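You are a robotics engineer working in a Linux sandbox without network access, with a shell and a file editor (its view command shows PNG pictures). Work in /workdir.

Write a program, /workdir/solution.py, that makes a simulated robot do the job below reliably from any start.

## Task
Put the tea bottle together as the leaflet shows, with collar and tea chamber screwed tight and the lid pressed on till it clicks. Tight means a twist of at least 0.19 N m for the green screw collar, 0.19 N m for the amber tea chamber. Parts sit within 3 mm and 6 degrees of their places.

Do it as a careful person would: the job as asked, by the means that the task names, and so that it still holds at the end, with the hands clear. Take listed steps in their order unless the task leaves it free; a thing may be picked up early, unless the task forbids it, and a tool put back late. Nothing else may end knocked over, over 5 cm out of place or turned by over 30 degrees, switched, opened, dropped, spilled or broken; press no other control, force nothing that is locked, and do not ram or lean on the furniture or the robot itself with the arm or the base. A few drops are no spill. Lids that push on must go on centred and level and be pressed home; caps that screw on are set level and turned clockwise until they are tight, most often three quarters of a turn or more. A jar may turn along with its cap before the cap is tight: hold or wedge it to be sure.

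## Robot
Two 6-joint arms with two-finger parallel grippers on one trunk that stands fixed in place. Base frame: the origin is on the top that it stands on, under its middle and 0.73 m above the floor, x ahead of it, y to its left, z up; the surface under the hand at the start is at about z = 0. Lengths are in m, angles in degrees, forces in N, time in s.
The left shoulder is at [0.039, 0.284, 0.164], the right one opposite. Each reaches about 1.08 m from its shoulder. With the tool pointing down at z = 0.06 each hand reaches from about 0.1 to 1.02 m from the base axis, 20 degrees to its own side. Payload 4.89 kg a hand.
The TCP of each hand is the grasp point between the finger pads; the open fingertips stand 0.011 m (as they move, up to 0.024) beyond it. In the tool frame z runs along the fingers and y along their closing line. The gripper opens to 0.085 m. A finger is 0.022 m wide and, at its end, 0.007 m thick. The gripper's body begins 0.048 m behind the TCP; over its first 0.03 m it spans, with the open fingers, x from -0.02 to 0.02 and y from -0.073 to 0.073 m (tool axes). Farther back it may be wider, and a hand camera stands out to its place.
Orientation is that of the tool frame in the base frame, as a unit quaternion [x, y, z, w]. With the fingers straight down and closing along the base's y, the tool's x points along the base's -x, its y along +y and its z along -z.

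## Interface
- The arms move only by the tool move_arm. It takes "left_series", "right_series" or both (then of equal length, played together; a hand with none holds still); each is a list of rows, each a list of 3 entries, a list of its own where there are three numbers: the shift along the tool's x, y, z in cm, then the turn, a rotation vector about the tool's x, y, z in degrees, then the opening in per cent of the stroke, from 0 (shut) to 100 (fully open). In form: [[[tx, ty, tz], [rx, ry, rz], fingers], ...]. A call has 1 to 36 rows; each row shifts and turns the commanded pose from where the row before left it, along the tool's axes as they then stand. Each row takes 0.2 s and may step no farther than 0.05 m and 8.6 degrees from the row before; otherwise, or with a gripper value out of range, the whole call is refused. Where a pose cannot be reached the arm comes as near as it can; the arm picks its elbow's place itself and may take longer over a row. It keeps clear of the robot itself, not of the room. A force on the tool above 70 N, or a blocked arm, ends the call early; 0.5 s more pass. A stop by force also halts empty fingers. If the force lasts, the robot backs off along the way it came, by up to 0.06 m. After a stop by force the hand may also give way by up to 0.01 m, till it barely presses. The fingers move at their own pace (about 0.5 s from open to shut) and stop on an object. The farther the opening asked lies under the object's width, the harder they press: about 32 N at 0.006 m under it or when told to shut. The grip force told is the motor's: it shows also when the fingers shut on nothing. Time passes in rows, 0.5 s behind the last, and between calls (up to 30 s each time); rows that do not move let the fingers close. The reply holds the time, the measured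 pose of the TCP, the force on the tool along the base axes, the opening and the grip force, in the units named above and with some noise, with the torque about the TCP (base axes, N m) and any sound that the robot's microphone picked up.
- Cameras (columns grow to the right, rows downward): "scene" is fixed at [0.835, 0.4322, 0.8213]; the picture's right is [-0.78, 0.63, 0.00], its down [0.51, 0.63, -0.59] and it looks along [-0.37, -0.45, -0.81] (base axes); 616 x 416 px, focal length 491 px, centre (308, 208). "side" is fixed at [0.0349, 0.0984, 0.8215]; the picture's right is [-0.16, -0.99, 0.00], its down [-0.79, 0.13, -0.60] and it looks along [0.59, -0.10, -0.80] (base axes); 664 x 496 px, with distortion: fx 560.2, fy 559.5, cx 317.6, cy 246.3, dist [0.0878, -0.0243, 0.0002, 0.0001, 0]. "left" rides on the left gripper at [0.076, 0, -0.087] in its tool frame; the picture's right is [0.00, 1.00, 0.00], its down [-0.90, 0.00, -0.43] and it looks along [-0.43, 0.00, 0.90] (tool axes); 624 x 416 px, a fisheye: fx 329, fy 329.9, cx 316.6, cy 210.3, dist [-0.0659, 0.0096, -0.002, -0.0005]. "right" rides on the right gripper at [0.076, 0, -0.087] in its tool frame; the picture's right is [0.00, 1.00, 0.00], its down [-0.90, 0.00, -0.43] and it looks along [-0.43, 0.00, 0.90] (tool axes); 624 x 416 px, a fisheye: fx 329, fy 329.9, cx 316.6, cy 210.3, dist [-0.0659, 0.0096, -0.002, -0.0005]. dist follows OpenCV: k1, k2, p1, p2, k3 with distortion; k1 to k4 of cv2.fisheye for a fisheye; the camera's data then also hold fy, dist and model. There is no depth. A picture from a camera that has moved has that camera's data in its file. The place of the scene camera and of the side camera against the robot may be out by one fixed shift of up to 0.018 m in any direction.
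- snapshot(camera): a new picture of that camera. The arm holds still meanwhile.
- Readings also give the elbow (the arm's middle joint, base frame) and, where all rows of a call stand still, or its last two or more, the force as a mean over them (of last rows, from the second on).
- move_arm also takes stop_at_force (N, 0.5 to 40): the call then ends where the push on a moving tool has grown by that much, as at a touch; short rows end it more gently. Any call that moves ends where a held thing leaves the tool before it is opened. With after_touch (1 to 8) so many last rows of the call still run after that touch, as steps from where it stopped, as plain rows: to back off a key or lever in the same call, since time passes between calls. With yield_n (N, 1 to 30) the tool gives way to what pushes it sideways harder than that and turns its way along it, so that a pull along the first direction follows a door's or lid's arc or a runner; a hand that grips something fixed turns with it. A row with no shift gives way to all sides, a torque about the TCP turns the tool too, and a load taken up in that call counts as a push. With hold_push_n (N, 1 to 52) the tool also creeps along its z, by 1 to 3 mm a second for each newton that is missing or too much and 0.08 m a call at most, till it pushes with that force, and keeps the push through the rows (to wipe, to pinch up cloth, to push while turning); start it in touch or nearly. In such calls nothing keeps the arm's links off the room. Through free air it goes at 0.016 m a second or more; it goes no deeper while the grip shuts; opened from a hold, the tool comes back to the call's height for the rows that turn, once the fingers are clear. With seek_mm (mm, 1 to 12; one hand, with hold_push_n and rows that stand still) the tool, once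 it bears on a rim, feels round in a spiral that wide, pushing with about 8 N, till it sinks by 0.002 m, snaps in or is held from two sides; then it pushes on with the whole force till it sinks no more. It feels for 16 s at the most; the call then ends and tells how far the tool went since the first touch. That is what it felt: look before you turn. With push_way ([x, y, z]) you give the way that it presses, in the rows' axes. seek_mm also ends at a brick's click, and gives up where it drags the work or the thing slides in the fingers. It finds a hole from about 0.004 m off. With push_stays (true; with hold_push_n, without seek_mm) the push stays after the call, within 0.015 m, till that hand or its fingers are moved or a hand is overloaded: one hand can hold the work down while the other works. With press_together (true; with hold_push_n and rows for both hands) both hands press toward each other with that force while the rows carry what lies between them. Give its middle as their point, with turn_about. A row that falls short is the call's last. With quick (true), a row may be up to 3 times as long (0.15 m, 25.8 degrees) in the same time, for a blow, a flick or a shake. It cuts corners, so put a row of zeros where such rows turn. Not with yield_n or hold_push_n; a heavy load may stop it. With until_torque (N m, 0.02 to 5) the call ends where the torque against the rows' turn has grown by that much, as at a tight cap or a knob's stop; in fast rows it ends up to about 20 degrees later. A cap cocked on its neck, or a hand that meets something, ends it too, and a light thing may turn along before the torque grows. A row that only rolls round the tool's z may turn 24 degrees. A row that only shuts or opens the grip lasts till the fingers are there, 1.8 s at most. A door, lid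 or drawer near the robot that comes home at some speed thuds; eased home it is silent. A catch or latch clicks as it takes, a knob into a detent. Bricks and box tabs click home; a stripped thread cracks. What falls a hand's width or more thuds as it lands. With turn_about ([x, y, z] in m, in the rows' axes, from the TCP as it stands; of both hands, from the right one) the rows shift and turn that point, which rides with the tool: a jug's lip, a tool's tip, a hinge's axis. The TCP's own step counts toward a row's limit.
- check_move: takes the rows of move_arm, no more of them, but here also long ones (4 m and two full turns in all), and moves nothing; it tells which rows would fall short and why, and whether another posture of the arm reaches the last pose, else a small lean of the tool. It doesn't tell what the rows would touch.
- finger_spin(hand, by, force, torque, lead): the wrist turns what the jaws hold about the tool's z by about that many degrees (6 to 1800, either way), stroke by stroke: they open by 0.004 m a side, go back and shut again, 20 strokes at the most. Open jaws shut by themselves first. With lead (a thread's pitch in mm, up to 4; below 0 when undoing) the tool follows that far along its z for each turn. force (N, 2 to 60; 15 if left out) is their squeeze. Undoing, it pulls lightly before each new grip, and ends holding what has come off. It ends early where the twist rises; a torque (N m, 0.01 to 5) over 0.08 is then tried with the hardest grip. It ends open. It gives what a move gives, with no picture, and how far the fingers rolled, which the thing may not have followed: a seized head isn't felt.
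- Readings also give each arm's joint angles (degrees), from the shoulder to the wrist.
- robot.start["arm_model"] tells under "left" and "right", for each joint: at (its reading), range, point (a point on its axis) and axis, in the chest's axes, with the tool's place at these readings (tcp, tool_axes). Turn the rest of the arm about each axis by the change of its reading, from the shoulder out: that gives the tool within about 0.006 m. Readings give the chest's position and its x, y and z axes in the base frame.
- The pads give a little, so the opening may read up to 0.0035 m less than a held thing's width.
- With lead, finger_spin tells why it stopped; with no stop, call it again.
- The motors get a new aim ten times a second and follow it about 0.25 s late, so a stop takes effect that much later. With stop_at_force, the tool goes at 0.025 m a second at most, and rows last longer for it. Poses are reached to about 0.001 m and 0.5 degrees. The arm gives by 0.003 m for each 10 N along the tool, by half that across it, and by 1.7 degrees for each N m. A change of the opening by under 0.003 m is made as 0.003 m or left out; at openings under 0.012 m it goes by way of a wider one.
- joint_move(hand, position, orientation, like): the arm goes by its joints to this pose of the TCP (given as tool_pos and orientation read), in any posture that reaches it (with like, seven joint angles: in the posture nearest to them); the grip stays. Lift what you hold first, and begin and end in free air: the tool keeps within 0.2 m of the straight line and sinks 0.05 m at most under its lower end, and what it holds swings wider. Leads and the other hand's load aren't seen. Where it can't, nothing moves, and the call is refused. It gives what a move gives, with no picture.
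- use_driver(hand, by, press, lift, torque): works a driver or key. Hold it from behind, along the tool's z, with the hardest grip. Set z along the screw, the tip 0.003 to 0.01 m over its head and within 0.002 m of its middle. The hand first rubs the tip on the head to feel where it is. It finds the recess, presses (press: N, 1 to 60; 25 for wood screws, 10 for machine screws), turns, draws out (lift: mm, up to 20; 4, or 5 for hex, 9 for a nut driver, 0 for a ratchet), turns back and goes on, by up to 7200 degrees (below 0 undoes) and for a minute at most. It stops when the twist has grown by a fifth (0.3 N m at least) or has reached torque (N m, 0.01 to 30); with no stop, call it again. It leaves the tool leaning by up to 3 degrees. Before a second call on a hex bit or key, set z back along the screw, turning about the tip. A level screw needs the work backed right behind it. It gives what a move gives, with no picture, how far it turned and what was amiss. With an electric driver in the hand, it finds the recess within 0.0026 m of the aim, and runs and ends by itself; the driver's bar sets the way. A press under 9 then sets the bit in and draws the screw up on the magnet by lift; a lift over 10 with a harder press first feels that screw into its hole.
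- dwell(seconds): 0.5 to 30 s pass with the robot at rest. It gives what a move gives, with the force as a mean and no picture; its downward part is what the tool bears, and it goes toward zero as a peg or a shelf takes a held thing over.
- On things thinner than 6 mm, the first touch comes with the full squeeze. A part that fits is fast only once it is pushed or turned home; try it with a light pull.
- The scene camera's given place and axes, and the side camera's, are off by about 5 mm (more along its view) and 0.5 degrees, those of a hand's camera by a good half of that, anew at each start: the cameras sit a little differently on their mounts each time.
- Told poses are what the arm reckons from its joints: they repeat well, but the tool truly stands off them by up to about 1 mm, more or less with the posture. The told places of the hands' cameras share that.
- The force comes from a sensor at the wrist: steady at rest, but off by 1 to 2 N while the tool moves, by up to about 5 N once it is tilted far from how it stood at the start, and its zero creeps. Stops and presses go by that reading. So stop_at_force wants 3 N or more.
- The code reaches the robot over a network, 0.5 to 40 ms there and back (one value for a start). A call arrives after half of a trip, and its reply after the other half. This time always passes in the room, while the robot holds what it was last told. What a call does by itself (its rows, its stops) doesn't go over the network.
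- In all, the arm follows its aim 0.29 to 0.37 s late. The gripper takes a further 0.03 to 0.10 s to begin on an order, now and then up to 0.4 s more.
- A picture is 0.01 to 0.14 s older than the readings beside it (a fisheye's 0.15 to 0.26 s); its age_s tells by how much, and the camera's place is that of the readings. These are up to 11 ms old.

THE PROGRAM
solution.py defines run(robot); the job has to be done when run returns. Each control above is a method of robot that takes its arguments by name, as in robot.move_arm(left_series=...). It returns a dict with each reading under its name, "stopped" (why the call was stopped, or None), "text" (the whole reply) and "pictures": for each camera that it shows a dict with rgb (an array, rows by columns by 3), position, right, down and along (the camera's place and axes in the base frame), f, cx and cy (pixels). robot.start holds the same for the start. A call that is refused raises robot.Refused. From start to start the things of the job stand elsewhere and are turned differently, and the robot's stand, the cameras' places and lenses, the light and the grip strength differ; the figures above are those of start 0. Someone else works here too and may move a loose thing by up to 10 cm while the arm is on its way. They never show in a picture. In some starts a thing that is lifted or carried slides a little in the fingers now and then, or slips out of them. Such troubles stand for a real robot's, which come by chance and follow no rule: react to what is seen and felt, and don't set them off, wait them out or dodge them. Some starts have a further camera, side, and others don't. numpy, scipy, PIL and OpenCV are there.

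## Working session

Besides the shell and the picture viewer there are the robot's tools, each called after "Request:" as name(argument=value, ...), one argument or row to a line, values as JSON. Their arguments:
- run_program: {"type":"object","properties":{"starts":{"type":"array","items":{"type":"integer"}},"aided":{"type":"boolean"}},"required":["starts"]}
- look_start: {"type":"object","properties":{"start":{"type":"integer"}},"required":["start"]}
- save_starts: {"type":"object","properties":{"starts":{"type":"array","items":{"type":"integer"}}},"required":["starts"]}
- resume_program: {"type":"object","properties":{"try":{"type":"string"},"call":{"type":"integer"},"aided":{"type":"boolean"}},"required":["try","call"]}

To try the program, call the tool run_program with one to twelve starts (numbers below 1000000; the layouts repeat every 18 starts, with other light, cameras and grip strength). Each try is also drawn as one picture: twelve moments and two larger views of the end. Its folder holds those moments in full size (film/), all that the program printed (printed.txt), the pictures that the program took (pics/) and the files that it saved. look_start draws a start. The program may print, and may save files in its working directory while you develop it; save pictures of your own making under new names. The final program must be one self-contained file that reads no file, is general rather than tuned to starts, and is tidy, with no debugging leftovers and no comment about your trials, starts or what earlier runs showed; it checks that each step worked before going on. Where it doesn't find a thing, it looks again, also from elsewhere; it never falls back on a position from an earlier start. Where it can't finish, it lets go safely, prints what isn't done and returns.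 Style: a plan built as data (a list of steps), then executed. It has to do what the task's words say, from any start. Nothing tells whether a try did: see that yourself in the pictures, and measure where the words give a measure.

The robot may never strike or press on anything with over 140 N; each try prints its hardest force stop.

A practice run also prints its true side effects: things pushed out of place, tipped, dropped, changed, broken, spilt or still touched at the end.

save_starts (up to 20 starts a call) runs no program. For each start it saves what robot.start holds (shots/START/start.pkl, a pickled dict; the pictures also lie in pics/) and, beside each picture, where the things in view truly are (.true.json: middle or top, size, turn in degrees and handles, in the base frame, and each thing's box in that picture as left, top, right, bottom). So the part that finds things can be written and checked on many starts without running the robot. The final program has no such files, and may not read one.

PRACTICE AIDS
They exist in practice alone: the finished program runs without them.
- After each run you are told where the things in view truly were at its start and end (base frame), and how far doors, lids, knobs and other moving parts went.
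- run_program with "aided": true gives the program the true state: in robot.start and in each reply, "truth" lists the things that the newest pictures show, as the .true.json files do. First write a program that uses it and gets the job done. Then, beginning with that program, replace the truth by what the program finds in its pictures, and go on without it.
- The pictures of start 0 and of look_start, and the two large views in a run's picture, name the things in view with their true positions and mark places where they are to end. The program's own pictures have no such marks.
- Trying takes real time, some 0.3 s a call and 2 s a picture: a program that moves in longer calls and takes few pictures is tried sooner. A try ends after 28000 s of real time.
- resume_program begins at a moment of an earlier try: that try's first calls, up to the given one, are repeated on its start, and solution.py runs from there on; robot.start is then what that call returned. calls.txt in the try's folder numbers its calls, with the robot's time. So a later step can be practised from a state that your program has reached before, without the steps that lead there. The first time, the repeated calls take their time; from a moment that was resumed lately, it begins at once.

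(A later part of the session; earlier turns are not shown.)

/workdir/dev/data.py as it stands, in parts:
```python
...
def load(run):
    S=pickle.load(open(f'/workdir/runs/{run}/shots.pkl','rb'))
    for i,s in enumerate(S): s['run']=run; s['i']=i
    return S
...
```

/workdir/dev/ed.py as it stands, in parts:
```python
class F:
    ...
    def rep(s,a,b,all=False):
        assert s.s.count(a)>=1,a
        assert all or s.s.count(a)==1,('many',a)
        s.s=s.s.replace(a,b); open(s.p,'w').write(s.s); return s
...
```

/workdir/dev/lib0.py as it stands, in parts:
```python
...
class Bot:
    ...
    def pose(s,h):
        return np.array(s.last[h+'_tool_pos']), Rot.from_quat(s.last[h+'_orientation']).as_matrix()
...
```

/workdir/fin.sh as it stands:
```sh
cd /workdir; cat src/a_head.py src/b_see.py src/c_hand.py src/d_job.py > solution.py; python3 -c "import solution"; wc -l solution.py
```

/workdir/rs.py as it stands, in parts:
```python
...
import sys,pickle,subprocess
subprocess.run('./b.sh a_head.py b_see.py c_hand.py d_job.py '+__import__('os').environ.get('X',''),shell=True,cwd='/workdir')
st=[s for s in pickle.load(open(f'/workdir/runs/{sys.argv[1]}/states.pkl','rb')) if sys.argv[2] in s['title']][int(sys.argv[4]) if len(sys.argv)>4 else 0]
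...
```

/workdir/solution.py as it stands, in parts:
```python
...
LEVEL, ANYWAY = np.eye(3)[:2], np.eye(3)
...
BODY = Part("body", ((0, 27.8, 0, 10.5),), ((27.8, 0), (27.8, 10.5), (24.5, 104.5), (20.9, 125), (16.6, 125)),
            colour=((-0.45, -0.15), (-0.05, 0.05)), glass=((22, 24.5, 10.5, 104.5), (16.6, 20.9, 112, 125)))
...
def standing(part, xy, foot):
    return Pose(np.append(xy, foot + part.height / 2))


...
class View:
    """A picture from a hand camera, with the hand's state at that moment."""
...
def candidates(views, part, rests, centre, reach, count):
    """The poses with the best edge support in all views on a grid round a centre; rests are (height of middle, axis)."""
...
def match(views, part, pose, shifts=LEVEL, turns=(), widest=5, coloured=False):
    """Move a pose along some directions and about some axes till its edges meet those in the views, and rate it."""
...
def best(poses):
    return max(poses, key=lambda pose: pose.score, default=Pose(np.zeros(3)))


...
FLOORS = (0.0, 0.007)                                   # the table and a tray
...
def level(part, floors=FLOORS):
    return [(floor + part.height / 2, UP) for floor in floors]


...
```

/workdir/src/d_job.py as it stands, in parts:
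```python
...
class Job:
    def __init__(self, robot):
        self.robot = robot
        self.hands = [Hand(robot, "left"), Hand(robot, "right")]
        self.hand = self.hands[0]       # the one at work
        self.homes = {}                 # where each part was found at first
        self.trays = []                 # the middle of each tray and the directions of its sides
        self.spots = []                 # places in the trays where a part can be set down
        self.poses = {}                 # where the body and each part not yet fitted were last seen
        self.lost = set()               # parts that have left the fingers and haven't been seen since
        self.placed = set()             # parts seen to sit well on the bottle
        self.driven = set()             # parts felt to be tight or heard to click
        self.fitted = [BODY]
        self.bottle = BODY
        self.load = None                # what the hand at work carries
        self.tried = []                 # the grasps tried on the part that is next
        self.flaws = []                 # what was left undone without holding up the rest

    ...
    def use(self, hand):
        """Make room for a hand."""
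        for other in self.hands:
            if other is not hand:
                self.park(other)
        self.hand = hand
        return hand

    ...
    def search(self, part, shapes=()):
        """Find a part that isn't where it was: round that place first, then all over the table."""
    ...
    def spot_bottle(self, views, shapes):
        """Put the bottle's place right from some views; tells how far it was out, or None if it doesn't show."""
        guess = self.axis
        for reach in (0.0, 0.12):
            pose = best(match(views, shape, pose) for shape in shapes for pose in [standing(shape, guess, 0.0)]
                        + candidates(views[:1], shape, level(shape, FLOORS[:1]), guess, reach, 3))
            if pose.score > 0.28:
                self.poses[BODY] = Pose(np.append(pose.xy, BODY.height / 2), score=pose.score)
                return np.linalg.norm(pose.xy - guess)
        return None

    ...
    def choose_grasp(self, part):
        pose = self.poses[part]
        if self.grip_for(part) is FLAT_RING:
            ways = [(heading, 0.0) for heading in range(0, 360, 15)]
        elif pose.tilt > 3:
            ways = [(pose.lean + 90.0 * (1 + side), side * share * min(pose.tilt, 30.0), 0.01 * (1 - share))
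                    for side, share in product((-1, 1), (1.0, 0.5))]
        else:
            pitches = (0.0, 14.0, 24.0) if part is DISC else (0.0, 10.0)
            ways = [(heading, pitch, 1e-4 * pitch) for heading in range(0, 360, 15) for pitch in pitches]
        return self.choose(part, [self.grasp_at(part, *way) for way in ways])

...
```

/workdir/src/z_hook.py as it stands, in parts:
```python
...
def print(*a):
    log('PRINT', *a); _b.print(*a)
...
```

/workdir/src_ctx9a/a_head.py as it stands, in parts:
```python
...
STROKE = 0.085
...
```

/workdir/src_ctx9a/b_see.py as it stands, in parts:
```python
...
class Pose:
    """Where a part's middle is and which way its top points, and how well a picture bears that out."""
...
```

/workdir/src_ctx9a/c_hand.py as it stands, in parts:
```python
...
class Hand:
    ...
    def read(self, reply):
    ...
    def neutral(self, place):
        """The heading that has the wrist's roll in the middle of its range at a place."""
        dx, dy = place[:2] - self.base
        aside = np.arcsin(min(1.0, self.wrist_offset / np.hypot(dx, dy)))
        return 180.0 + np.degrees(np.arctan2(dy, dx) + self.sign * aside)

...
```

```bash
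cd /workdir && sed -n 60,150p runs/046_start603/log.txt | cut -c1-220 | grep -v "^#[0-9]* snap"; ls runs/046_start603; ls dev
```

```text
#64 t126 R n5 | 410.0 -140.0 329.9 h270 l0.3 F[-0.2,0.2,0.0] T0.00 c85.0 w85.1 g0.0 
#68 t137 R n24 | 203.4 -27.9 330.7 h112 l0.3 F[0.2,-0.3,0.3] T0.00 c85.0 w85.1 g0.0 
#69 t139 R n6 | 203.2 -28.0 174.9 h111 l0.3 F[0.0,-0.3,0.4] T0.02 c85.0 w85.1 g0.0 
#72 t145 R n19 | 203.1 -28.0 174.8 h231 l0.3 F[0.2,-0.4,0.4] T0.02 c85.0 w85.1 g0.0 
#75 t150 R n19 | 203.7 -27.4 174.7 h352 l0.3 F[-0.2,-0.2,0.5] T0.01 c85.0 w85.1 g0.0 
#78 t156 L n1 | 470.3 289.5 351.6 h180 l0.0 F[-0.4,-1.0,0.3] T-0.01 c85.0 w85.1 g0.0 
#79 t158 R n6 | 203.5 -27.6 330.5 h351 l0.1 F[0.4,-0.2,-0.2] T0.02 c85.0 w85.1 g0.1 
#80 t158 R n1 | 203.5 -27.6 330.3 h351 l0.1 F[-0.1,0.0,-0.4] T0.02 c85.0 w85.1 g0.1 
#81 t164 R n25 | 471.1 -290.3 349.3 h180 l0.3 F[-0.3,0.2,0.2] T0.03 c85.0 w85.1 g0.0 
#82 t168 L n15 | 200.1 219.3 329.2 h90 l0.3 F[0.3,-0.7,0.0] T-0.01 c85.0 w85.1 g0.1 
#85 t171 L n10 | 520.5 218.7 328.8 h90 l0.3 F[0.0,-0.3,-0.2] T-0.02 c85.0 w85.1 g0.0 
#88 t173 L n1 | 520.1 218.7 330.0 h90 l0.1 F[0.1,-0.6,0.1] T-0.02 c85.0 w85.1 g0.1 
#89 t177 L n15 | 469.5 290.6 350.6 h180 l0.3 F[0.9,-0.3,-0.1] T-0.03 c85.0 w85.1 g0.0 
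#90 t180 R n15 | 198.8 -219.0 329.4 h270 l0.2 F[0.3,-0.3,0.0] T0.00 c85.0 w85.1 g0.1 
#93 t184 R n11 | 520.1 -218.9 329.0 h270 l0.0 F[-0.2,0.3,-0.1] T0.00 c85.0 w85.1 g0.1 
#97 t195 R n24 | 204.7 -30.8 329.0 h111 l0.6 F[-0.4,-0.5,0.1] T0.01 c85.0 w85.1 g0.0 
#98 t197 R n6 | 204.8 -28.0 175.1 h111 l0.3 F[-0.3,-0.6,0.4] T0.02 c85.0 w85.1 g0.1 
#101 t202 R n18 | 205.0 -28.3 175.0 h231 l0.3 F[-0.2,-0.2,0.4] T0.01 c85.0 w85.1 g0.2 
#104 t208 R n19 | 204.9 -28.1 175.3 h351 l0.2 F[0.2,-0.5,0.4] T0.02 c85.0 w85.1 g0.0 
     > search body [202.5 -29.1  62.5] tilt 0.0 sc 0.00 ERR [-0.5 -1.1 -0.5] ttilt 0
#107 t220 R n36 | 218.3 -27.7 175.7 h94 l0.2 F[-0.8,-0.6,0.4] T-0.02 c85.0 w85.1 g0.0 
#108 t222 R n13 | 221.1 -28.2 175.4 h54 l0.3 F[-0.5,-0.3,0.0] T0.01 c85.0 w85.1 g0.1 right hand out of reach,approached as far as the arm can: row 6 (row 6: joint 6 at its end (1 is at the shoulder); short by 0.001 m and
PRINT calibrate the left camera: the right hand doesn't reach
-- let_go 
#109 t223 R n4 | 221.1 -28.0 215.2 h54 l0.4 F[-0.4,-0.6,0.1] T0.02 c85.0 w85.1 g0.0 
===== calibrate left
#110 t225 R n5 | 220.5 -28.7 330.4 h54 l0.3 F[0.2,-0.2,-0.2] T-0.02 c85.0 w85.1 g0.0 
#111 t229 R n19 | 470.7 -290.3 350.0 h179 l0.2 F[-0.3,-0.1,0.1] T-0.01 c85.0 w85.1 g0.0 
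#112 t235 L n26 | 223.3 -29.1 332.0 h4 l0.2 F[0.5,-0.1,-0.2] T-0.02 c85.0 w85.1 g0.1 
#113 t237 L n7 | 222.5 -28.4 169.8 h4 l0.3 F[-0.2,0.0,0.3] T-0.01 c85.0 w85.1 g0.1 
     > spot_bottle  3.3 [204.8 -26.7  62.5] tilt 0.0 sc 0.28 ERR [ 1.8  1.3 -0.5] ttilt 0
#116 t239 L n1 | 205.0 -26.3 170.0 h4 l0.1 F[0.1,-0.3,-0.2] T-0.02 c85.0 w85.1 g0.0 
#119 t244 L n19 | 239.1 -76.5 189.8 h125 l0.4 F[0.0,0.3,-0.5] T-0.03 c85.0 w85.1 g0.0 
#122 t250 L n19 | 204.5 -26.4 169.8 h244 l0.4 F[0.0,-0.7,0.4] T-0.01 c85.0 w85.1 g0.1 
#125 t254 L n10 | 175.4 -29.8 280.1 h185 l0.5 F[0.2,0.1,-0.2] T-0.02 c85.0 w85.1 g0.1 
     > calibrate left [ 1.1  2.5 -2.8  5.1  3.6 -1.4] body [204.3 -28.1  62.5] tilt 0.0 sc 0.00 ERR [ 1.3 -0.1 -0.5] ttilt 0
===== calibrate right
#128 t257 L n4 | 175.2 -29.3 329.9 h185 l0.2 F[0.0,-0.8,-0.5] T-0.03 c85.0 w85.1 g0.0 
#129 t260 L n13 | 469.3 290.8 350.8 h181 l0.4 F[-0.5,-0.6,-0.3] T-0.02 c85.0 w85.1 g0.0 
#130 t263 R n12 | 195.6 -9.2 331.0 h111 l0.3 F[0.0,-0.9,0.3] T0.00 c85.0 w85.1 g0.0 
#131 t265 R n7 | 197.7 -10.0 169.8 h111 l0.2 F[-0.5,-0.9,0.5] T0.00 c85.0 w85.1 g0.1 
     > spot_bottle  2.4 [202.3 -29.5  62.5] tilt 0.0 sc 0.36 ERR [-0.7 -1.5 -0.5] ttilt 0
#134 t267 R n1 | 202.5 -29.6 170.0 h111 l0.3 F[-0.1,0.0,-0.1] T0.01 c85.0 w85.1 g0.0 
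#137 t272 R n19 | 240.4 16.9 189.4 h231 l0.1 F[-0.6,-0.8,-0.1] T-0.01 c85.0 w85.1 g0.1 
#140 t278 R n18 | 202.2 -29.5 169.2 h351 l0.3 F[-0.2,-0.1,0.1] T0.01 c85.0 w85.1 g0.1 
#143 t282 R n11 | 212.3 -57.4 279.7 h291 l0.3 F[-0.2,-0.2,-0.3] T0.01 c85.0 w85.1 g0.2 
     > calibrate right [-1.1 -0.7 -0.1 -1.   9.  -2.8] body [202.8 -28.6  62.5] tilt 0.0 sc 0.00 ERR [-0.2 -0.6 -0.5] ttilt 0
===== put sleeve
-- fetch sleeve
#146 t285 R n4 | 212.2 -56.7 330.3 h291 l0.3 F[0.4,-0.3,-0.3] T0.00 c85.0 w85.1 g0.1 
#147 t289 R n17 | 469.6 -291.0 350.2 h180 l0.2 F[-0.3,-0.4,-0.5] T0.00 c85.0 w85.1 g0.0 
     > choose sleeve left h165 p0 room 15.0 at [240. 257.  73.]
#149 t291 L n8 | 240.8 256.9 330.4 h165 l0.2 F[0.6,-0.6,-0.4] T0.00 c55.0 w55.0 g0.0 
#150 t293 L n6 | 240.3 256.5 192.3 h165 l0.5 F[0.2,-0.3,-0.3] T0.00 c55.0 w55.0 g0.0 
#153 t295 L n5 | 240.6 256.6 106.9 h165 l0.1 F[-0.1,-0.2,0.4] T-0.01 c55.0 w55.0 g0.1 
     > spot sleeve [236.3 232.8  34.6] tilt 0.0 sc 0.49 ERR [ 2.3 -0.2  0.6] ttilt 0
-- take sleeve
#156 t298 L n1 | 242.7 258.0 92.6 h165 l0.1 F[-0.2,-0.5,-0.1] T0.00 c18.0 w18.2 g0.1 
#157 t299 L n4 saf=4.0| 242.7 257.8 73.1 h165 l0.1 F[0.2,-0.6,0.2] T0.00 c18.0 w18.2 g0.1 
#158 t301 L n3 | 242.7 257.8 73.2 h165 l0.1 F[0.5,-0.3,0.6] T0.02 c0.0 w4.8 g21.5 
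-- line_up 
#159 t303 L n6 | 242.7 257.5 210.8 h165 l0.2 F[-0.1,0.2,-1.1] T-0.02 c0.0 w4.8 g21.6 
     ~ sleeve [0.235,0.233,0.172] tilt 0 yaw -83.0
#160 t306 L n11 | 258.0 -62.9 211.4 h125 l0.4 F[0.2,0.2,-0.5] T-0.02 c0.0 w4.8 g21.5 
     ~ sleeve [0.236,-0.077,0.173] tilt 0 yaw -123.0
#161 t306 L n1 | 259.0 -63.3 211.6 h124 l0.3 F[0.0,-0.2,-0.8] T-0.01 c0.0 w4.8 g22.0 
calls.txt
film
film.png
log.txt
pics
printed.txt
shots.pkl
solution.py
states.pkl
acc.py
col.py
data.py
dt.py
e1.py
e2.py
e3.py
e4.py
e5.py
e6.py
e7.py
e8.py
e9.py
ed.py
ev.pkl
ev.py
fallen.pkl
fallen.py
fin.py
fmt.sh
gt.py
lib0.py
mk5.py
mounts.pkl
prof.py
prof2.py
s4.py
s5.py
s6.py
s7.py
s8.py
sh.py
sheet.py
show.sh
srch.pkl
srch.py
srch2.py
srch3.py
survey.pkl
sv0.py
sv1.py
sv2.pkl
sv2.py
sv2_old.pkl
sv3.py
sv4.py
t1.py
t2.py
t3.py
t4.py
t5.py
trip.pkl
zb.py
```

```bash
cd /workdir && cat src/b_see.py
```

```text
# ---------------------------------------------------------------- the parts

@dataclass(frozen=True, eq=False)
class Part:
    """A solid of revolution. Sizes are in mm, heights from the part's own foot."""
    name: str
    tubes: tuple            # (inner radius, outer radius, from, to) of its opaque walls
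    edges: tuple            # (radius, height) of the circles that show in a picture
    seat: float = 0.0       # height of its foot in the finished bottle
    colour: tuple = ()      # least and most redness and blueness
    lying: float = 90.0     # tilt at which it comes to rest on its side
    glass: tuple = ()       # its clear walls

    @property
    def height(self):
        return max(tube[3] for tube in self.tubes + self.glass) / 1000

    @property
    def radius(self):
        return max(tube[1] for tube in self.tubes) / 1000

    def depth(self, axis, up=UP):
        """How far it reaches below its middle when its top points along an axis."""
        rims = np.array([(outer, z) for _, outer, *ends in self.tubes + self.glass for z in ends]) / 1000
        rise = axis @ up
        return np.max(rims[:, 0] * np.sqrt(abs(1 - rise ** 2)) - (rims[:, 1] - self.height / 2) * rise)


BODY = Part("body", ((0, 27.8, 0, 10.5),), ((27.8, 0), (27.8, 10.5), (24.5, 104.5), (20.9, 125), (16.6, 125)),
            colour=((-0.45, -0.15), (-0.05, 0.05)), glass=((22, 24.5, 10.5, 104.5), (16.6, 20.9, 112, 125)))
SLEEVE = Part("sleeve", ((25.4, 28, 0, 55.3),), ((28, 0), (25.4, 0), (28, 55.3), (25.4, 55.3)),
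              10, ((-1.6, -0.12), (-0.6, 0.2)))
BASKET = Part("basket", ((0, 13, 0, 4), (15, 16.8, 6, 51.5), (15, 19.4, 51.5, 52), (19.4, 20.4, 51.8, 52), (15.4, 16.6, 52, 63.2)),
              ((13, 0), (16.8, 7), (20.4, 52), (15.4, 63.2)), 75, ((-0.32, -0.05), (-0.02, 0.17)), 85)
RING = Part("ring", ((17.5, 20.9, 0, 3.4),), (), 127, ((0.12, -0.8), (0.65, 0.05)))
COLLAR = Part("collar", ((22, 25.5, 0, 28), (19.8, 20.9, 28, 42)),
              ((25.5, 0), (22, 0), (25.5, 28), (22.1, 30.1), (20.9, 42), (19.8, 42)),
              113, ((-0.6, -0.22), (-0.1, 0.11)))
DISC = Part("disc", ((0, 17.5, 1.5, 2), (17.5, 18.7, 1.8, 2), (0, 5.4, 2, 26.5), (0, 5.8, 26.5, 29.8)), ((18.7, 2), (5.8, 29.4)),
            141, ((-0.2, -0.05), (0.0, 0.14)), 114)
CHAMBER = Part("chamber", ((23, 26, 0, 51.6), (20.4, 22.6, 51.6, 59.8)),
               ((26, 0), (23, 0), (26, 51.6), (22.6, 51.6), (22.6, 59.8), (20.4, 59.8)),
               141, ((0.08, -0.55), (0.33, -0.18)))
LID = Part("lid", ((24.5, 26.9, 0, 13.5), (0, 25, 13.5, 15.9)),
           ((26.9, 0), (24.5, 0), (24.5, 13.3), (26.9, 13.5), (25, 15.9), (21.1, 15.9)),
           193, ((-0.6, -0.17), (-0.15, 0.07)))
KNOB = Part("knob", ((0, 5.8, 0, 3),), ((6.0, 2.9), (6.1, 2.2)), 167.4)     # the top of the disc's stem
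STAND = Part("stand", ((0, 22, 0, 23),), ())                                # the post that the ring comes on
PARTS = (BODY, SLEEVE, BASKET, RING, COLLAR, DISC, CHAMBER, LID)


def assembly(parts):
    """The body with some parts in their seats, as one solid."""
    return Part("bottle",
                tuple((inner, outer, low + part.seat, high + part.seat)
                      for part in parts for inner, outer, low, high in part.tubes),
                tuple((radius, height + part.seat) for part in parts for radius, height in part.edges),
                glass=BODY.glass)


@dataclass
class Pose:
    """Where a part's middle is and which way its top points, and how well a picture bears that out."""
    middle: np.ndarray
    axis: np.ndarray = field(default_factory=UP.copy)
    score: float = 0.0

    @property
    def xy(self):
        return self.middle[:2]

    @property
    def tilt(self):
        return np.degrees(np.arccos(np.clip(self.axis[2], -1, 1)))

    @property
    def lean(self):
        """The heading toward which its top leans."""
        return bearing(self.axis)

    def frame(self):
        side = np.cross(self.axis, [1.0, 0, 0] if abs(self.axis[0]) < 0.8 else [0, 1.0, 0])
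        side /= np.linalg.norm(side)
        return np.column_stack([side, np.cross(self.axis, side), self.axis])


def leaning(tilt, heading):
    return np.append(np.sin(np.radians(tilt)) * unit(heading), np.cos(np.radians(tilt)))


def standing(part, xy, foot):
    return Pose(np.append(xy, foot + part.height / 2))


def hidden_by(part, pose, points, eye):
    """Which points have one of a part's walls between them and the eye."""
    frame, foot = pose.frame(), pose.middle - pose.axis * part.height / 2
    points = (points - foot) @ frame * 1000
    rays = (eye - foot) @ frame * 1000 - points
    rays /= np.linalg.norm(rays, axis=1, keepdims=True)
    hidden = np.zeros(len(points), bool)
    rise = np.where(abs(rays[:, 2]) < 1e-6, 1e-6, rays[:, 2])
    nearest = -(points[:, :2] * rays[:, :2]).sum(1) / np.maximum((rays[:, :2] ** 2).sum(1), 1e-9)
    for inner, outer, low, high in part.tubes:
        ends = (np.array([[low + 0.1], [high - 0.1]]) - points[:, 2]) / rise
        enter, leave = np.maximum(ends.min(0), 0.0), ends.max(0)
        radii = [np.hypot(*(points[:, :2] + rays[:, :2] * t[:, None]).T)
                 for t in (enter, leave, np.clip(nearest, enter, leave))]
        hidden |= (leave > enter) & (radii[2] < outer - 0.1) & (np.maximum(radii[0], radii[1]) > inner + 0.1)
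    return hidden


def clearance(part, pose, points):
    """How near some points come to a part on their way down from above."""
    gap = np.inf
    for _, outer, low, high in np.array(part.tubes + part.glass) / 1000:
        spokes = np.maximum(points - pose.middle - pose.axis * (low + high - part.height) / 2, [-np.inf, -np.inf, 0.0])
        along = spokes @ pose.axis
        across = np.sqrt(abs((spokes ** 2).sum(1) - along ** 2))
        gap = min(gap, np.maximum(across - outer, abs(along) - (high - low) / 2).min())
    return gap


def outline(part, pose, eye, spacing=3.0):
    """Points and tangents (base frame) along the edges of a part that can be seen from the eye."""
    frame = pose.frame()
    foot = pose.middle - pose.axis * part.height / 2
    near = frame.T @ (eye - foot) * 1000
    points, tangents = [], []

    def circle(radius, height):
        angle = np.linspace(0, 2 * np.pi, int(2 * np.pi * radius / spacing), endpoint=False)
        cos, sin = np.cos(angle), np.sin(angle)
        return np.column_stack([radius * cos, radius * sin, 0 * cos + height]), np.column_stack([-sin, cos, 0 * cos])

    if part is RING:
        inner, outer, _, thickness = part.tubes[0]
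        core, along = circle((inner + outer) / 2, thickness / 2)
        across = np.cross(along, near - core)
        across *= thickness / 2 / np.linalg.norm(across, axis=1, keepdims=True)
        return foot + np.vstack([core + across, core - across]) @ frame.T / 1000, np.vstack([along, along]) @ frame.T
    for radius, height in part.edges:
        spots, along = circle(radius, height)
        points.append(spots)
        tangents.append(along)
    away = np.hypot(*near[:2])
    for _, radius, low, high in part.tubes + part.glass:
        if away > radius and high - low > 5:
            heights = np.arange(low + spacing / 2, high, spacing)
            for angle in np.arctan2(near[1], near[0]) + np.array([1, -1]) * np.arccos(radius / away):
                points.append([[radius * np.cos(angle), radius * np.sin(angle), z] for z in heights])
                tangents.append(np.tile(UP, (len(heights), 1)))
    points, tangents = foot + np.vstack(points) @ frame.T / 1000, np.vstack(tangents) @ frame.T
    seen = ~hidden_by(part, pose, points, eye)
    return points[seen], tangents[seen]


# ---------------------------------------------------------------- seeing

class View:
    """A picture from a hand camera, with the hand's state at that moment."""

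    def __init__(self, picture, tool_pos, tool_rot, width, mount):
        self.picture, self.tool_pos, self.tool_rot, self.width = picture, tool_pos, tool_rot, width
        self.image = np.sqrt(cv2.GaussianBlur(picture["rgb"].astype(np.float32), (0, 0), 0.6) / 255 + 0.02)
        self.screens = []           # (part, pose) of what stands in the way
        self.open = np.ones(self.image.shape[:2], np.float32)       # 0 where edges are known to be another part's
        self.remount(mount)
        across, down = (cv2.Sobel(self.image, cv2.CV_32F, *order, scale=1 / 8) for order in ((1, 0), (0, 1)))
        xx, yy, xy = (across ** 2).sum(2), (down ** 2).sum(2), (across * down).sum(2)
        slope = np.sqrt(xx + yy) + 1e-6
        self.grain = np.dstack([xx - yy, 2 * xy]) / (slope * (slope + 0.03))[..., None]

    def remount(self, mount):
        """Correct the camera's told place by a shift and a turn in its own axes."""
        axes = np.column_stack([self.picture[name] for name in ("right", "down", "along")])
        self.eye = np.array(self.picture["position"]) + axes @ mount[:3]
        self.axes = axes @ Rotation.from_rotvec(mount[3:]).as_matrix()

    def project(self, points):
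        picture = self.picture
        x, y, z = ((points - self.eye) @ self.axes).T
        radial = np.maximum(np.hypot(x, y), 1e-9)
        angle = np.minimum(np.arctan2(radial, z), 1.4)
        scale = angle * np.polyval([*picture["dist"][::-1], 1.0], angle ** 2) / radial
        return np.column_stack([picture["f"] * scale * x + picture["cx"], picture["fy"] * scale * y + picture["cy"]])

    def frames(self, points):
        """Which points lie within the picture."""
        pixels = self.project(points)
        rows, columns = self.image.shape[:2]
        inside = (pixels > 3).all(1) & (pixels < [columns - 4, rows - 4]).all(1)
        return inside & (np.hypot(*(pixels - [self.picture["cx"], self.picture["cy"]]).T) < 0.95 * self.picture["f"])

    def shows(self, points):
        """Which points lie within the picture and not behind the gripper."""
        shown = self.frames(points)
        eye = (self.eye - self.tool_pos) @ self.tool_rot
        rays = (points - self.tool_pos) @ self.tool_rot - eye
        tip, half = tip_length(self.width), self.width / 2
        for face in (0.012, 0.0, -0.012):
            reach = (face - eye[0]) / np.minimum(rays[:, 0], -1e-6)
            _, y, z = (eye + rays * reach[:, None]).T
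            outer = np.minimum(half + 0.011 + 0.6 * np.maximum(tip - 0.015 - z, 0), 0.078)
            inner = half - 0.0012 - np.maximum(tip - 0.04 - z, 0)
            shown &= ~((reach < 1) & (z < tip + 0.0015) & (((abs(y) > inner) & (abs(y) < outer)) | (z < -0.045)))
        return shown

    def trace(self, part, pose, spacing=3.0):
        """The part's visible edges: points, their pixels, the pixels' normals, and the share not hidden."""
        points, tangents = outline(part, pose, self.eye, spacing)
        shown = self.shows(points)
        for screen in self.screens:
            shown &= ~hidden_by(*screen, points, self.eye)
        points, tangents = points[shown], tangents[shown]
        pixels = self.project(points)
        along = self.project(points + 0.0005 * tangents) - pixels
        normals = along[:, ::-1] * [1, -1] / np.maximum(np.linalg.norm(along, axis=1, keepdims=True), 1e-9)
        return points, pixels, normals, shown.mean()

    def blank(self, part, pose):
        """Pass over the edges within a part's outline from now on."""
        hull = cv2.convexHull(self.project(outline(part, pose, self.eye)[0]).round().astype(np.int32))
        cv2.fillConvexPoly(self.open, hull, 0.0)
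        cv2.polylines(self.open, [hull], True, 0.0, 4)
        self.grain *= self.open[..., None]

    def sample(self, pixels):
        return cv2.remap(self.image, np.float32(pixels), None, cv2.INTER_CUBIC, borderMode=cv2.BORDER_REPLICATE)

    def nearest_edges(self, pixels, normals, reach):
        """For each pixel, how far along its normal the picture's edge lies, and how strong that is (0 to 1)."""
        offsets = np.arange(-reach - 1.0, reach + 1.01, 0.5)
        colours = self.sample(pixels[:, None] + normals[:, None] * offsets[:, None])
        slope = np.linalg.norm(colours[:, 2:] - colours[:, :-2], axis=2)
        before, here, after = slope[:, :-2], slope[:, 1:-1], slope[:, 2:]
        offsets = offsets[2:-2]
        merit = ((here >= before) & (here > after)) * here / (here + 0.03) * np.exp(-0.5 * (offsets / reach) ** 2)
        best = np.arange(len(pixels)), merit.argmax(1)
        before, here, after = before[best], here[best], after[best]
        between = 0.25 * (after - before) / np.maximum(2 * here - before - after, 1e-6)
        gaps = offsets[best[1]] + np.clip(between, -0.25, 0.25)
        unclaimed = cv2.remap(self.open, np.float32(pixels + normals * gaps[:, None])[None], None, cv2.INTER_NEAREST)[0]
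        return gaps, unclaimed * (merit[best] > 0) * here / (here + 0.03)

    def misfit(self, part, pose, reach, motions):
        """Rows along a part's edges: how far the picture's edge lies off, its strength, and what each motion does."""
        points, pixels, normals, _ = self.trace(part, pose, 2.0)
        if len(points) < 20:
            return np.zeros((0, 2 + len(motions(points))))
        slopes = [((self.project(points + 1e-4 * motion) - pixels) * normals).sum(1) / 1e-4 for motion in motions(points)]
        return np.column_stack([*self.nearest_edges(pixels, normals, reach), *slopes])

    def pixels_per_metre(self, place):
        return self.picture["f"] / np.linalg.norm(place - self.eye)

    def support(self, grain, pixels, normals):
        """How well the picture's edges run along the model's, for each row of pixels."""
        found = cv2.remap(grain, np.asarray(pixels, np.float32), None, cv2.INTER_LINEAR)
        wanted = np.column_stack([normals[:, 0] ** 2 - normals[:, 1] ** 2, 2 * normals[:, 0] * normals[:, 1]])
        return found.reshape(len(found), -1) @ np.float32(wanted).ravel() / len(normals)

    def tint(self, pixels):
        """The median redness and blueness at some pixels."""
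        red, green, blue = np.median(2 * np.log(np.maximum(self.sample(pixels[None])[0], 0.1)), 0)
        return np.array([red - green, blue - green])

    def likeness(self, part, pose):
        """How well the colour just inside a part's outline suits it, from 0 to 1."""
        pixels = self.trace(part, pose)[1]
        if not part.colour or len(pixels) < 12:
            return 1.0
        hull = cv2.convexHull(pixels.astype(np.float32))[:, 0]
        inward = pixels.mean(0) - hull
        inward *= 0.0017 * self.pixels_per_metre(pose.middle) / np.linalg.norm(inward, axis=1, keepdims=True)
        colour = self.tint(hull + inward)
        excess = (colour - np.clip(colour, *part.colour)) / ([0.08, 0.08] if pose.tilt < 25 else [0.15, 0.2])
        likeness = np.exp(-excess @ excess)
        facing = pose.axis @ (self.eye - pose.middle) / np.linalg.norm(self.eye - pose.middle)
        if part is LID and abs(facing) > 0.7:       # its top is steel, its inside green
            steel = self.tint(hull + 8 * inward)[0] > colour[0] + 0.08
            likeness *= 1.0 if steel == (facing > 0) else 0.7
        return likeness

    def rating(self, part, pose):
        """How sure it is, by its edges, that a part shows at a pose."""
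        _, pixels, normals, share = self.trace(part, pose, 2.5)
        if len(pixels) < 15:
            return 0.0
        gaps, strength = self.nearest_edges(pixels, normals, 1.5)
        closeness = np.mean(strength * np.exp(-0.5 * (gaps / 0.7) ** 2))
        return (self.support(self.grain, pixels[None], normals)[0] + closeness) / 2 * share ** 0.25


def candidates(views, part, rests, centre, reach, count):
    """The poses with the best edge support in all views on a grid round a centre; rests are (height of middle, axis)."""
    scale = max(view.pixels_per_metre(np.append(centre, rests[0][0])) for view in views)
    step = np.clip((2.4 if len(views) > 1 else 1.6) / scale, 0.0015, 0.003)
    cell = 20 * step
    fine = np.arange(-9.5, 10) * step
    shifts = np.stack(np.meshgrid(fine, fine), -1).reshape(-1, 2).astype(np.float32)
    grains = [cv2.GaussianBlur(view.grain, (0, 0), 0.5 * step * scale) for view in views]
    coarse = cell * np.arange(-round(reach / cell), round(reach / cell) + 1)
    cells = centre + np.stack(np.meshgrid(coarse, coarse), -1).reshape(-1, 2)
    found = []
    for xy, (height, axis) in product(cells[np.linalg.norm(cells - centre, axis=1) < reach + cell / 2], rests):
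        middle, supports = np.append(xy, height), []
        for view, grain in zip(views, grains):
            if not view.frames(middle[None])[0] or np.linalg.norm(middle - view.eye) > 0.6:
                continue
            points, pixels, normals, share = view.trace(part, Pose(middle, axis), 6.0)
            if share >= 0.4:
                slopes = np.float32([(view.project(points + 0.001 * way) - pixels).ravel() / 0.001 for way in LEVEL])
                shifted = (np.float32(pixels).ravel() + shifts @ slopes).reshape(len(shifts), -1, 2)
                supports.append(view.support(grain, shifted, normals) * share ** 0.5)
        if len(supports) >= min(2, len(views)):
            support = np.sum(supports, 0) / (len(supports) + 0.5)
            found.append(Pose(middle + np.append(shifts[support.argmax()], 0), axis, support.max()))
    return sorted(found, key=lambda pose: -pose.score)[:count]


def robust_step(rows, reach, stiffness, offset=0.0):
    """The amounts of the motions that close the gaps best, with stray edges counting little."""
    gaps, strength, slopes = rows[:, 0], rows[:, 1], rows[:, 2:]
    step = np.zeros(slopes.shape[1])
    for _ in range(4):
        weighted = slopes.T * strength ** 2 / (1 + ((gaps - slopes @ step) / (0.3 * reach)) ** 2)
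        step = np.linalg.solve(weighted @ slopes + np.eye(len(step)) * stiffness, weighted @ gaps - stiffness * offset)
    return step


def match(views, part, pose, shifts=LEVEL, turns=(), widest=5, coloured=False):
    """Move a pose along some directions and about some axes till its edges meet those in the views, and rate it."""
    pose = Pose(pose.middle.copy(), pose.axis.copy())
    shifts, turns = np.reshape(shifts, (-1, 3)), np.reshape(turns, (-1, 3)) / part.radius

    def motions(points):
        return [*shifts, *(np.cross(turn, points - pose.middle) for turn in turns)]

    for reach in REACHES[REACHES <= widest]:
        step = robust_step(np.vstack([view.misfit(part, pose, reach, motions) for view in views]), reach, 1e4)
        pose.middle += step[:len(shifts)] @ shifts
        pose.axis = Rotation.from_rotvec(step[len(shifts):] @ turns).apply(pose.axis)
    pose.score = np.mean([view.rating(part, pose) * (view.likeness(part, pose) if coloured else 1.0) for view in views])
    return pose


def best(poses):
    return max(poses, key=lambda pose: pose.score, default=Pose(np.zeros(3)))


def calibrate(sightings, poses, mount):
    """The camera's error on its mount, from standing parts seen from several sides; poses are put right too."""
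    parts = list(poses)
    stiffness = np.array([0.003 ** -2] * 3 + [0.006 ** -2] * 3 + [1e3] * 2 * len(parts))
    for reach in (5, 5, 4, 4, 3, 3, 2, 2, 2, 1.5, 1.5, 1.5):
        rows = []
        for view, part in sightings:
            view.remount(mount)
            rows.append(view.misfit(part, poses[part], reach, lambda points: [
                *-view.axes.T, *(np.cross(points - view.eye, axis) for axis in view.axes.T),
                *(way * (other is part) for other in parts for way in LEVEL)]))
        step = robust_step(np.vstack(rows), reach, stiffness, np.append(mount, np.zeros(2 * len(parts))))
        mount = mount + step[:6]
        for part, shift in zip(parts, step[6:].reshape(-1, 2)):
            poses[part].middle[:2] += shift
    for view, _ in sightings:
        view.remount(mount)
    return mount
```

```bash
cd /workdir && python3 - <<'E'
import glob,re,collections
import numpy as np
rows=[]
for d in sorted(glob.glob('runs/04*')+glob.glob('runs/03*')):
    try: L=open(d+'/log.txt').read().split('\n')
    except: continue
    cur=''; sc=[]
    for l in L:
        if l.startswith('====='): cur=l[6:]
        m=re.search(r'> spot_bottle\s+(\S+) .* sc ([0-9.]+)',l)
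        if m: sc.append((float(m.group(2)) if m.group(1)!='None' else -1,cur))
    if sc:
        s=sorted(sc)[:2]; rows.append((s[0][0],d,s,round(np.median([x[0] for x in sc]),2)))
rows.sort()
for r in rows[:25]: print(r[1:])
print(len(rows))
E
cat dev/sh.py | head -30; cat dev/ed.py
```

```text
('runs/031_start4', [(-1, ''), (0.42, '')], np.float64(0.47))
('runs/046_start603', [(-1, 'calibrate left'), (0.28, 'calibrate left')], np.float64(0.34))
('runs/045_start603', [(0.28, 'calibrate left'), (0.31, 'put sleeve')], np.float64(0.44))
('runs/034_start201', [(0.29, 'calibrate left'), (0.32, 'put basket')], np.float64(0.48))
('runs/035_start304', [(0.3, 'calibrate right'), (0.35, 'calibrate left')], np.float64(0.32))
('runs/036_start407', [(0.3, 'calibrate right'), (0.32, 'calibrate left')], np.float64(0.46))
('runs/045_start605', [(0.3, 'calibrate left'), (0.3, 'calibrate right')], np.float64(0.53))
('runs/046_start601', [(0.3, 'calibrate right'), (0.41, 'calibrate left')], np.float64(0.49))
('runs/046_start605', [(0.3, 'calibrate left'), (0.31, 'calibrate right')], np.float64(0.52))
('runs/034_start203', [(0.31, 'calibrate left'), (0.45, 'calibrate right')], np.float64(0.51))
('runs/045_start601', [(0.31, 'calibrate right'), (0.4, 'calibrate left')], np.float64(0.51))
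('runs/034_start209', [(0.32, 'calibrate right'), (0.4, 'calibrate left')], np.float64(0.5))
('runs/035_start306', [(0.32, 'calibrate right'), (0.41, 'calibrate left')], np.float64(0.36))
('runs/036_start405', [(0.32, 'calibrate left'), (0.33, 'calibrate right')], np.float64(0.48))
('runs/037_start405', [(0.32, 'calibrate left'), (0.32, 'calibrate right')], np.float64(0.51))
('runs/042_start405', [(0.32, 'calibrate left'), (0.34, 'calibrate right')], np.float64(0.33))
('runs/044_start502', [(0.32, 'calibrate left'), (0.33, 'calibrate left')], np.float64(0.45))
('runs/034_start208', [(0.33, 'calibrate left'), (0.45, 'put sleeve')], np.float64(0.5))
('runs/035_start305', [(0.33, 'calibrate left'), (0.34, 'calibrate right')], np.float64(0.34))
('runs/036_start403', [(0.33, 'calibrate left'), (0.36, 'put sleeve')], np.float64(0.48))
('runs/036_start404', [(0.33, 'calibrate left'), (0.37, 'calibrate right')], np.float64(0.49))
('runs/037_start403', [(0.33, 'calibrate left'), (0.37, 'calibrate right')], np.float64(0.5))
('runs/038_start403', [(0.33, 'calibrate left'), (0.36, 'put sleeve')], np.float64(0.54))
('runs/038_start404', [(0.33, 'calibrate left'), (0.39, 'calibrate right')], np.float64(0.5))
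('runs/042_start403', [(0.33, 'calibrate left'), (0.33, 'calibrate left')], np.float64(0.33))
71
from ev import *
CC,R=pickle.load(open('ev.pkl','rb')); ims=[]
for c,(ps,_) in zip(CC,R):
    if str(c['i']) not in sys.argv[1:]: continue
    part=P[c['n']]; ps=[Pose(*p) for p in ps]; vs=V(c,'far'); g=Pose(*c['gt'])
    nr=best(p for p in ps if err(c,p)[0]<15); fr=best(p for p in ps if err(c,p)[0]>=15)
    print(c['i'],'gt far score %.2f'%match(vs,part,g,ANYWAY,g.frame().T[:2],3,True).score,[round(v.rating(part,g),2) for v in vs],'near',err(c,nr),nr.score)
    for p in (nr if nr.score else g,fr):
        for v in vs:
            im=cv2.resize(draw(v,[(part,p)],int(45*v.pixels_per_metre(p.middle)/1000),4),(200,200),interpolation=cv2.INTER_AREA); cv2.putText(im,'%d %.2f'%(c['i'],v.rating(part,p)),(3,14),0,.45,(255,0,255)); ims.append(im)
sheet(ims,'../v/a.png',6)
class F:
    def __init__(s,p): s.p='/workdir/src/'+p; s.s=open(s.p).read()
    def rep(s,a,b,all=False):
        assert s.s.count(a)>=1,a
        assert all or s.s.count(a)==1,('many',a)
        s.s=s.s.replace(a,b); open(s.p,'w').write(s.s); return s
    def span(s,a,b,new):
        i=s.s.index(a); j=s.s.index(b,i+1) if b else len(s.s)
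        s.s=s.s[:i]+new+s.s[j:]; open(s.p,'w').write(s.s); return s
```

```bash
cd /workdir && sh fin.sh && cat > dev/c1.py <<'E'
import sys,glob,pickle,re; sys.path.insert(0,'/workdir')
from solution import *
np.set_printoptions(precision=2,suppress=True)
def view(s,mount=np.zeros(6)):
    p=dict(s); p['rgb']=cv2.imdecode(s['png'],1); return View(p,*s['tool'],s['width'],mount)
out=[]
for d in sorted(glob.glob('/workdir/runs/04[3-6]*')+glob.glob('/workdir/runs/03[4-6]*')):
    try: S=pickle.load(open(d+'/shots.pkl','rb'))
    except Exception: continue
    for tag in ('calibrate left','calibrate right'):
        s=next((s for s in S if s['tag']==tag),None)
        if s is None or 'body' not in s['truth']: continue
        v=view(s); t=np.array(s['truth']['body']['centre'][:2])
        c=[standing(BODY,t,0)]+candidates([v],BODY,level(BODY,FLOORS[:1]),t,0,3)
        a=best(match([v],BODY,p) for p in c); b=best(match([v],BODY,p,ANYWAY) for p in c)
        f=[p for p in candidates([v],BODY,level(BODY,FLOORS[:1]),t,0.12,8)]
        fa=best(q for q in (match([v],BODY,p) for p in f) if np.linalg.norm(q.xy-t)>0.012)
        fb=best(q for q in (match([v],BODY,p,ANYWAY) for p in f) if np.linalg.norm(q.xy-t)>0.012)
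        out.append((a.score,b.score,fa.score,fb.score,1000*np.linalg.norm(a.xy-t),1000*np.linalg.norm(b.xy-t),d[-12:],tag))
out.sort()
for o in out[:14]: print(np.array(o[:6]),o[6:])
o=np.array([x[:6] for x in out]); print(len(o),o.min(0),np.median(o,0),o.max(0))
E
python3 dev/c1.py
```

```text
1629 solution.py
[0.28 0.3  0.21 0.22 2.25 1.75] ('046_start603', 'calibrate left')
[0.29 0.3  0.18 0.18 1.72 2.08] ('034_start201', 'calibrate left')
[0.3  0.39 0.24 0.25 2.62 2.  ] ('046_start605', 'calibrate left')
[0.3  0.31 0.3  0.31 3.87 4.01] ('046_start601', 'calibrate right')
[0.31 0.35 0.2  0.28 2.01 1.94] ('046_start605', 'calibrate right')
[0.31 0.33 0.17 0.18 4.35 4.45] ('035_start304', 'calibrate right')
[0.31 0.4  0.16 0.16 1.4  3.01] ('034_start203', 'calibrate left')
[0.32 0.32 0.21 0.22 1.56 1.62] ('044_start502', 'calibrate left')
[0.32 0.36 0.22 0.28 3.57 2.83] ('034_start209', 'calibrate right')
[0.33 0.37 0.21 0.23 3.74 3.6 ] ('035_start305', 'calibrate left')
[0.33 0.4  0.24 0.24 2.15 1.36] ('034_start208', 'calibrate left')
[0.33 0.43 0.25 0.25 5.47 6.93] ('035_start306', 'calibrate right')
[0.34 0.34 0.26 0.26 3.81 3.99] ('035_start305', 'calibrate right')
[0.34 0.41 0.3  0.31 2.3  2.24] ('044_start503', 'calibrate right')
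72 [0.28 0.3  0.16 0.16 0.63 0.17] [0.38 0.41 0.22 0.24 2.65 2.8 ] [0.5  0.51 0.35 0.36 5.91 6.93]
```

```bash
cd /workdir/dev && python3 - <<'E'
from ed import F
f=F('d_job.py')
f.rep("""            if pose.score > 0.28:
                self.poses[BODY] = Pose(np.append(pose.xy, BODY.height / 2), score=pose.score)
                return np.linalg.norm(pose.xy - guess)
""","""            error = np.linalg.norm(pose.xy - guess)
            if pose.score > (0.22 if reach and error < 0.008 else 0.28):    # faint, but nothing else is more like it
                self.poses[BODY] = Pose(np.append(pose.xy, BODY.height / 2), score=pose.score)
                return error
""")
f.rep("""        hand = self.hand
        hand.opening = STROKE
        for _ in range(4):
            views = []
            for heading in hand.neutral(self.axis) + np.array(turns):""","""        hand = self.hand
        for _ in range(4):
            self.use(hand).opening, views = STROKE, []
            for heading in hand.neutral(self.axis) + np.array(turns):""")
f.rep("for side, share in product((-1, 1), (1.0, 0.5))]","for side, share in product((-1, 1), (1.0, 0.5, 0.0))]")
E
cd /workdir; python3 rs.py 046_start602 "lay the ring" 3 1; sed -n 286,298p runs/046_start602/log.txt | cut -c1-150
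```

```text
lay the ring on the basket call 263
resume at 263
#259 t396 L n3 | 112.1 175.2 226.2 h90 l21.5 F[0.4,-0.5,-0.2] T0.04 c60.0 w60.5 g0.1 heard: thud
     ~ ring [0.112,0.184,0.018] tilt 27 yaw -95.0
#260 t397 L n1 | 111.7 175.7 256.0 h90 l21.1 F[0.1,-0.4,-0.7] T0.02 c60.0 w60.5 g0.0 
#262 t400 L n1 | 111.8 175.2 266.2 h90 l21.2 F[0.2,-0.3,-0.4] T0.03 c60.0 w60.5 g0.0 
RESULT dropped ring lift [0.112,0.184,0.018] 27 dist 216
PRINT lay the ring on the basket: test drop
-- let_go 
#263 t401 L n1 | 112.0 175.2 306.5 h90 l21.1 F[0.2,-0.3,-0.4] T0.01 c60.0 w60.5 g0.0 
===== put ring
-- fetch ring
-- search ring
#265 t404 L n13 | 117.2 175.8 306.4 h16 l0.5 F[0.0,-0.9,-0.2] T-0.03 c85.0 w85.3 g0.0 
#266 t406 L n4 | 117.7 176.2 250.1 h15 l0.2 F[0.1,-0.9,0.3] T0.00 c85.0 w85.3 g0.1 
```

Request:
resume_program(
  try="046_start602",
  call=263,
  aided=true,
)

```text
start 602: the program ran to its end; ended at 607 s after 144 calls; force stops 0; side effects: none; picture: runs/047_start602/film.png
truly, at the start (base frame, m): tea bottle body middle [0.2, -0.014, 0.063], turned -128.0 degrees; teal grip sleeve middle [0.226, 0.235, 0.034], turned -92.0 degrees; steel strainer basket middle [0.223, 0.159, 0.038], turned -92.0 degrees; orange seal ring middle [0.123, 0.163, 0.021], turned -92.0 degrees; steel sieve disc middle [0.14, -0.227, 0.022], turned -92.0 degrees; green screw collar middle [0.143, -0.151, 0.028], turned -92.0 degrees; amber tea chamber middle [0.242, -0.155, 0.037], turned -92.0 degrees; tea bottle lid middle [0.24, -0.231, 0.015], turned -92.0 degrees; tea bottle leaflet middle [0.484, 0.014, 0.133], turned -71.0 degrees
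truly, at the end (base frame, m): tea bottle body middle [0.2, -0.015, 0.063], turned -128.0 degrees; teal grip sleeve middle [0.2, -0.014, 0.038], turned -66.0 degrees; steel strainer basket middle [0.201, -0.015, 0.107], turned -118.0 degrees; orange seal ring middle [0.201, -0.016, 0.129], turned 96.0 degrees; steel sieve disc middle [0.14, -0.227, 0.022], turned -92.0 degrees; green screw collar middle [0.2, -0.015, 0.142], turned -84.0 degrees; amber tea chamber middle [0.242, -0.155, 0.037], turned -92.0 degrees; tea bottle lid middle [0.24, -0.231, 0.015], turned -92.0 degrees; tea bottle leaflet middle [0.484, 0.014, 0.133], turned -71.0 degrees; yellow t-shirt middle [0.383, 0.535, 0.011], its own corners (two of the hem, then the upper outer ends) [[0.493, 0.563, 0.013], [0.492, 0.487, 0.008], [0.413, 0.469, 0.009], [0.412, 0.598, 0.011]], the middle of its top edge [0.495, 0.54, 0.009], 28% lying open
the bottle is put together
```

```bash
cd /workdir && grep -v "snap\|^#" runs/047_start602/log.txt | cut -c1-170 | head -60
```

```text
===== put ring
-- fetch ring
-- search ring
     > search ring [111.5 185.1  19.6] tilt 28.5 sc 0.66 ERR [-0.5  1.1  1.6] ttilt 27
     > choose ring left h297 p0 room -0.9 at [113. 182.  36.]
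     > spot ring [111.1 185.3  19. ] tilt 27.8 sc 0.62 ERR [-0.9  1.3  1. ] ttilt 27
-- take ring
-- coax_ring 
     ~ ring [0.111,0.184,0.025] tilt 28 yaw -94.0
-- line_up 
     ~ ring [0.111,0.184,0.164] tilt 28 yaw -94.0
     ~ ring [0.234,-0.062,0.168] tilt 1 yaw 97.0
     ~ ring [0.232,-0.062,0.167] tilt 1 yaw 97.0
     > measure_load  ring [232.4 -62.  168. ] tilt 0.0 sc 0.72 ERR [ 0.4 -0.   1. ] ttilt 1
     > spot_bottle  0.5 [200.2 -13.3  62.5] tilt 0.0 sc 0.41 ERR [ 0.2  0.7 -0.5] ttilt 0
     ~ ring [0.235,-0.063,0.167] tilt 1 yaw 97.0
     > measure_load  ring [235.2 -62.5 167.8] tilt 0.3 sc 0.71 ERR [0.2 0.5 0.8] ttilt 1
     > spot_bottle  0.4 [200.2 -13.   62.5] tilt 0.0 sc 0.40 ERR [ 0.2  1.  -0.5] ttilt 0
     ~ ring [0.2,-0.013,0.167] tilt 1 yaw 97.0
     ~ ring [0.201,-0.013,0.152] tilt 1 yaw 97.0
     > line_up  [-4.9  7.3 14.6]
-- lower ring
     ~ ring [0.201,-0.013,0.138] tilt 1 yaw 97.0
-- inspect ring
     > spot_bottle  0.5 [199.8 -13.3  62.5] tilt 0.0 sc 0.47 ERR [-0.2  0.7 -0.5] ttilt 0
     > inspect ring [201.1 -14.4 139.4] tilt 5.7 sc 0.54 ERR [ 0.1 -1.4  1.4] ttilt 1 | 1.6 1.7
===== ease_down ring
     ~ ring [0.2,-0.014,0.129] tilt 0 yaw 97.0
-- inspect ring
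     > spot_bottle  0.4 [199.6 -13.7  62.5] tilt 0.0 sc 0.49 ERR [-0.4  0.3 -0.5] ttilt 0
     > inspect ring [199.8 -13.9 129.5] tilt 3.9 sc 0.55 ERR [-0.2  0.1  0.5] ttilt 0 | 0.3 0.8
===== put collar
-- fetch collar
     > choose collar right h225 p0 room 5.0 at [ 145. -150.   38.]
     > spot collar [ 143.7 -149.6   28. ] tilt 0.0 sc 0.53 ERR [0.7 1.4 0. ] ttilt 0
-- take collar
-- line_up 
     ~ collar [0.141,-0.15,0.178] tilt 0 yaw -92.0
     ~ collar [0.235,0.034,0.178] tilt 0 yaw -84.0
     ~ collar [0.235,0.032,0.178] tilt 0 yaw -84.0
     > measure_load  collar [236.7  33.2 178.7] tilt 0.4 sc 0.47 ERR [1.7 1.2 0.7] ttilt 0
     > spot_bottle  1.5 [201.  -12.9  62.5] tilt 0.0 sc 0.57 ERR [ 1.   1.1 -0.5] ttilt 0
     ~ collar [0.236,0.034,0.179] tilt 0 yaw -84.0
     > measure_load  collar [237.7  35.1 179.5] tilt 0.2 sc 0.48 ERR [1.7 1.1 0.5] ttilt 0
     > spot_bottle  0.3 [200.9 -13.2  62.5] tilt 0.0 sc 0.58 ERR [ 0.9  0.8 -0.5] ttilt 0
     ~ collar [0.199,-0.014,0.179] tilt 0 yaw -84.0
     ~ collar [0.2,-0.015,0.164] tilt 0 yaw -84.0
     > line_up  [-0.2  0.2 31.2]
-- lower collar
     ~ basket [0.2,-0.015,0.107] tilt 0 yaw -118.0
     ~ collar [0.2,-0.014,0.142] tilt 0 yaw -84.0
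     ~ ring [0.201,-0.016,0.129] tilt 0 yaw 96.0
-- inspect collar
     > spot_bottle  0.7 [201.6 -13.2  62.5] tilt 0.0 sc 0.52 ERR [ 1.6  1.8 -0.5] ttilt 0
     > inspect collar [201.6 -13.4 143. ] tilt 0.3 sc 0.58 ERR [1.6 1.6 1. ] ttilt 0 | 0.2 1.0
PRINT the bottle is put together
cpu 9
```

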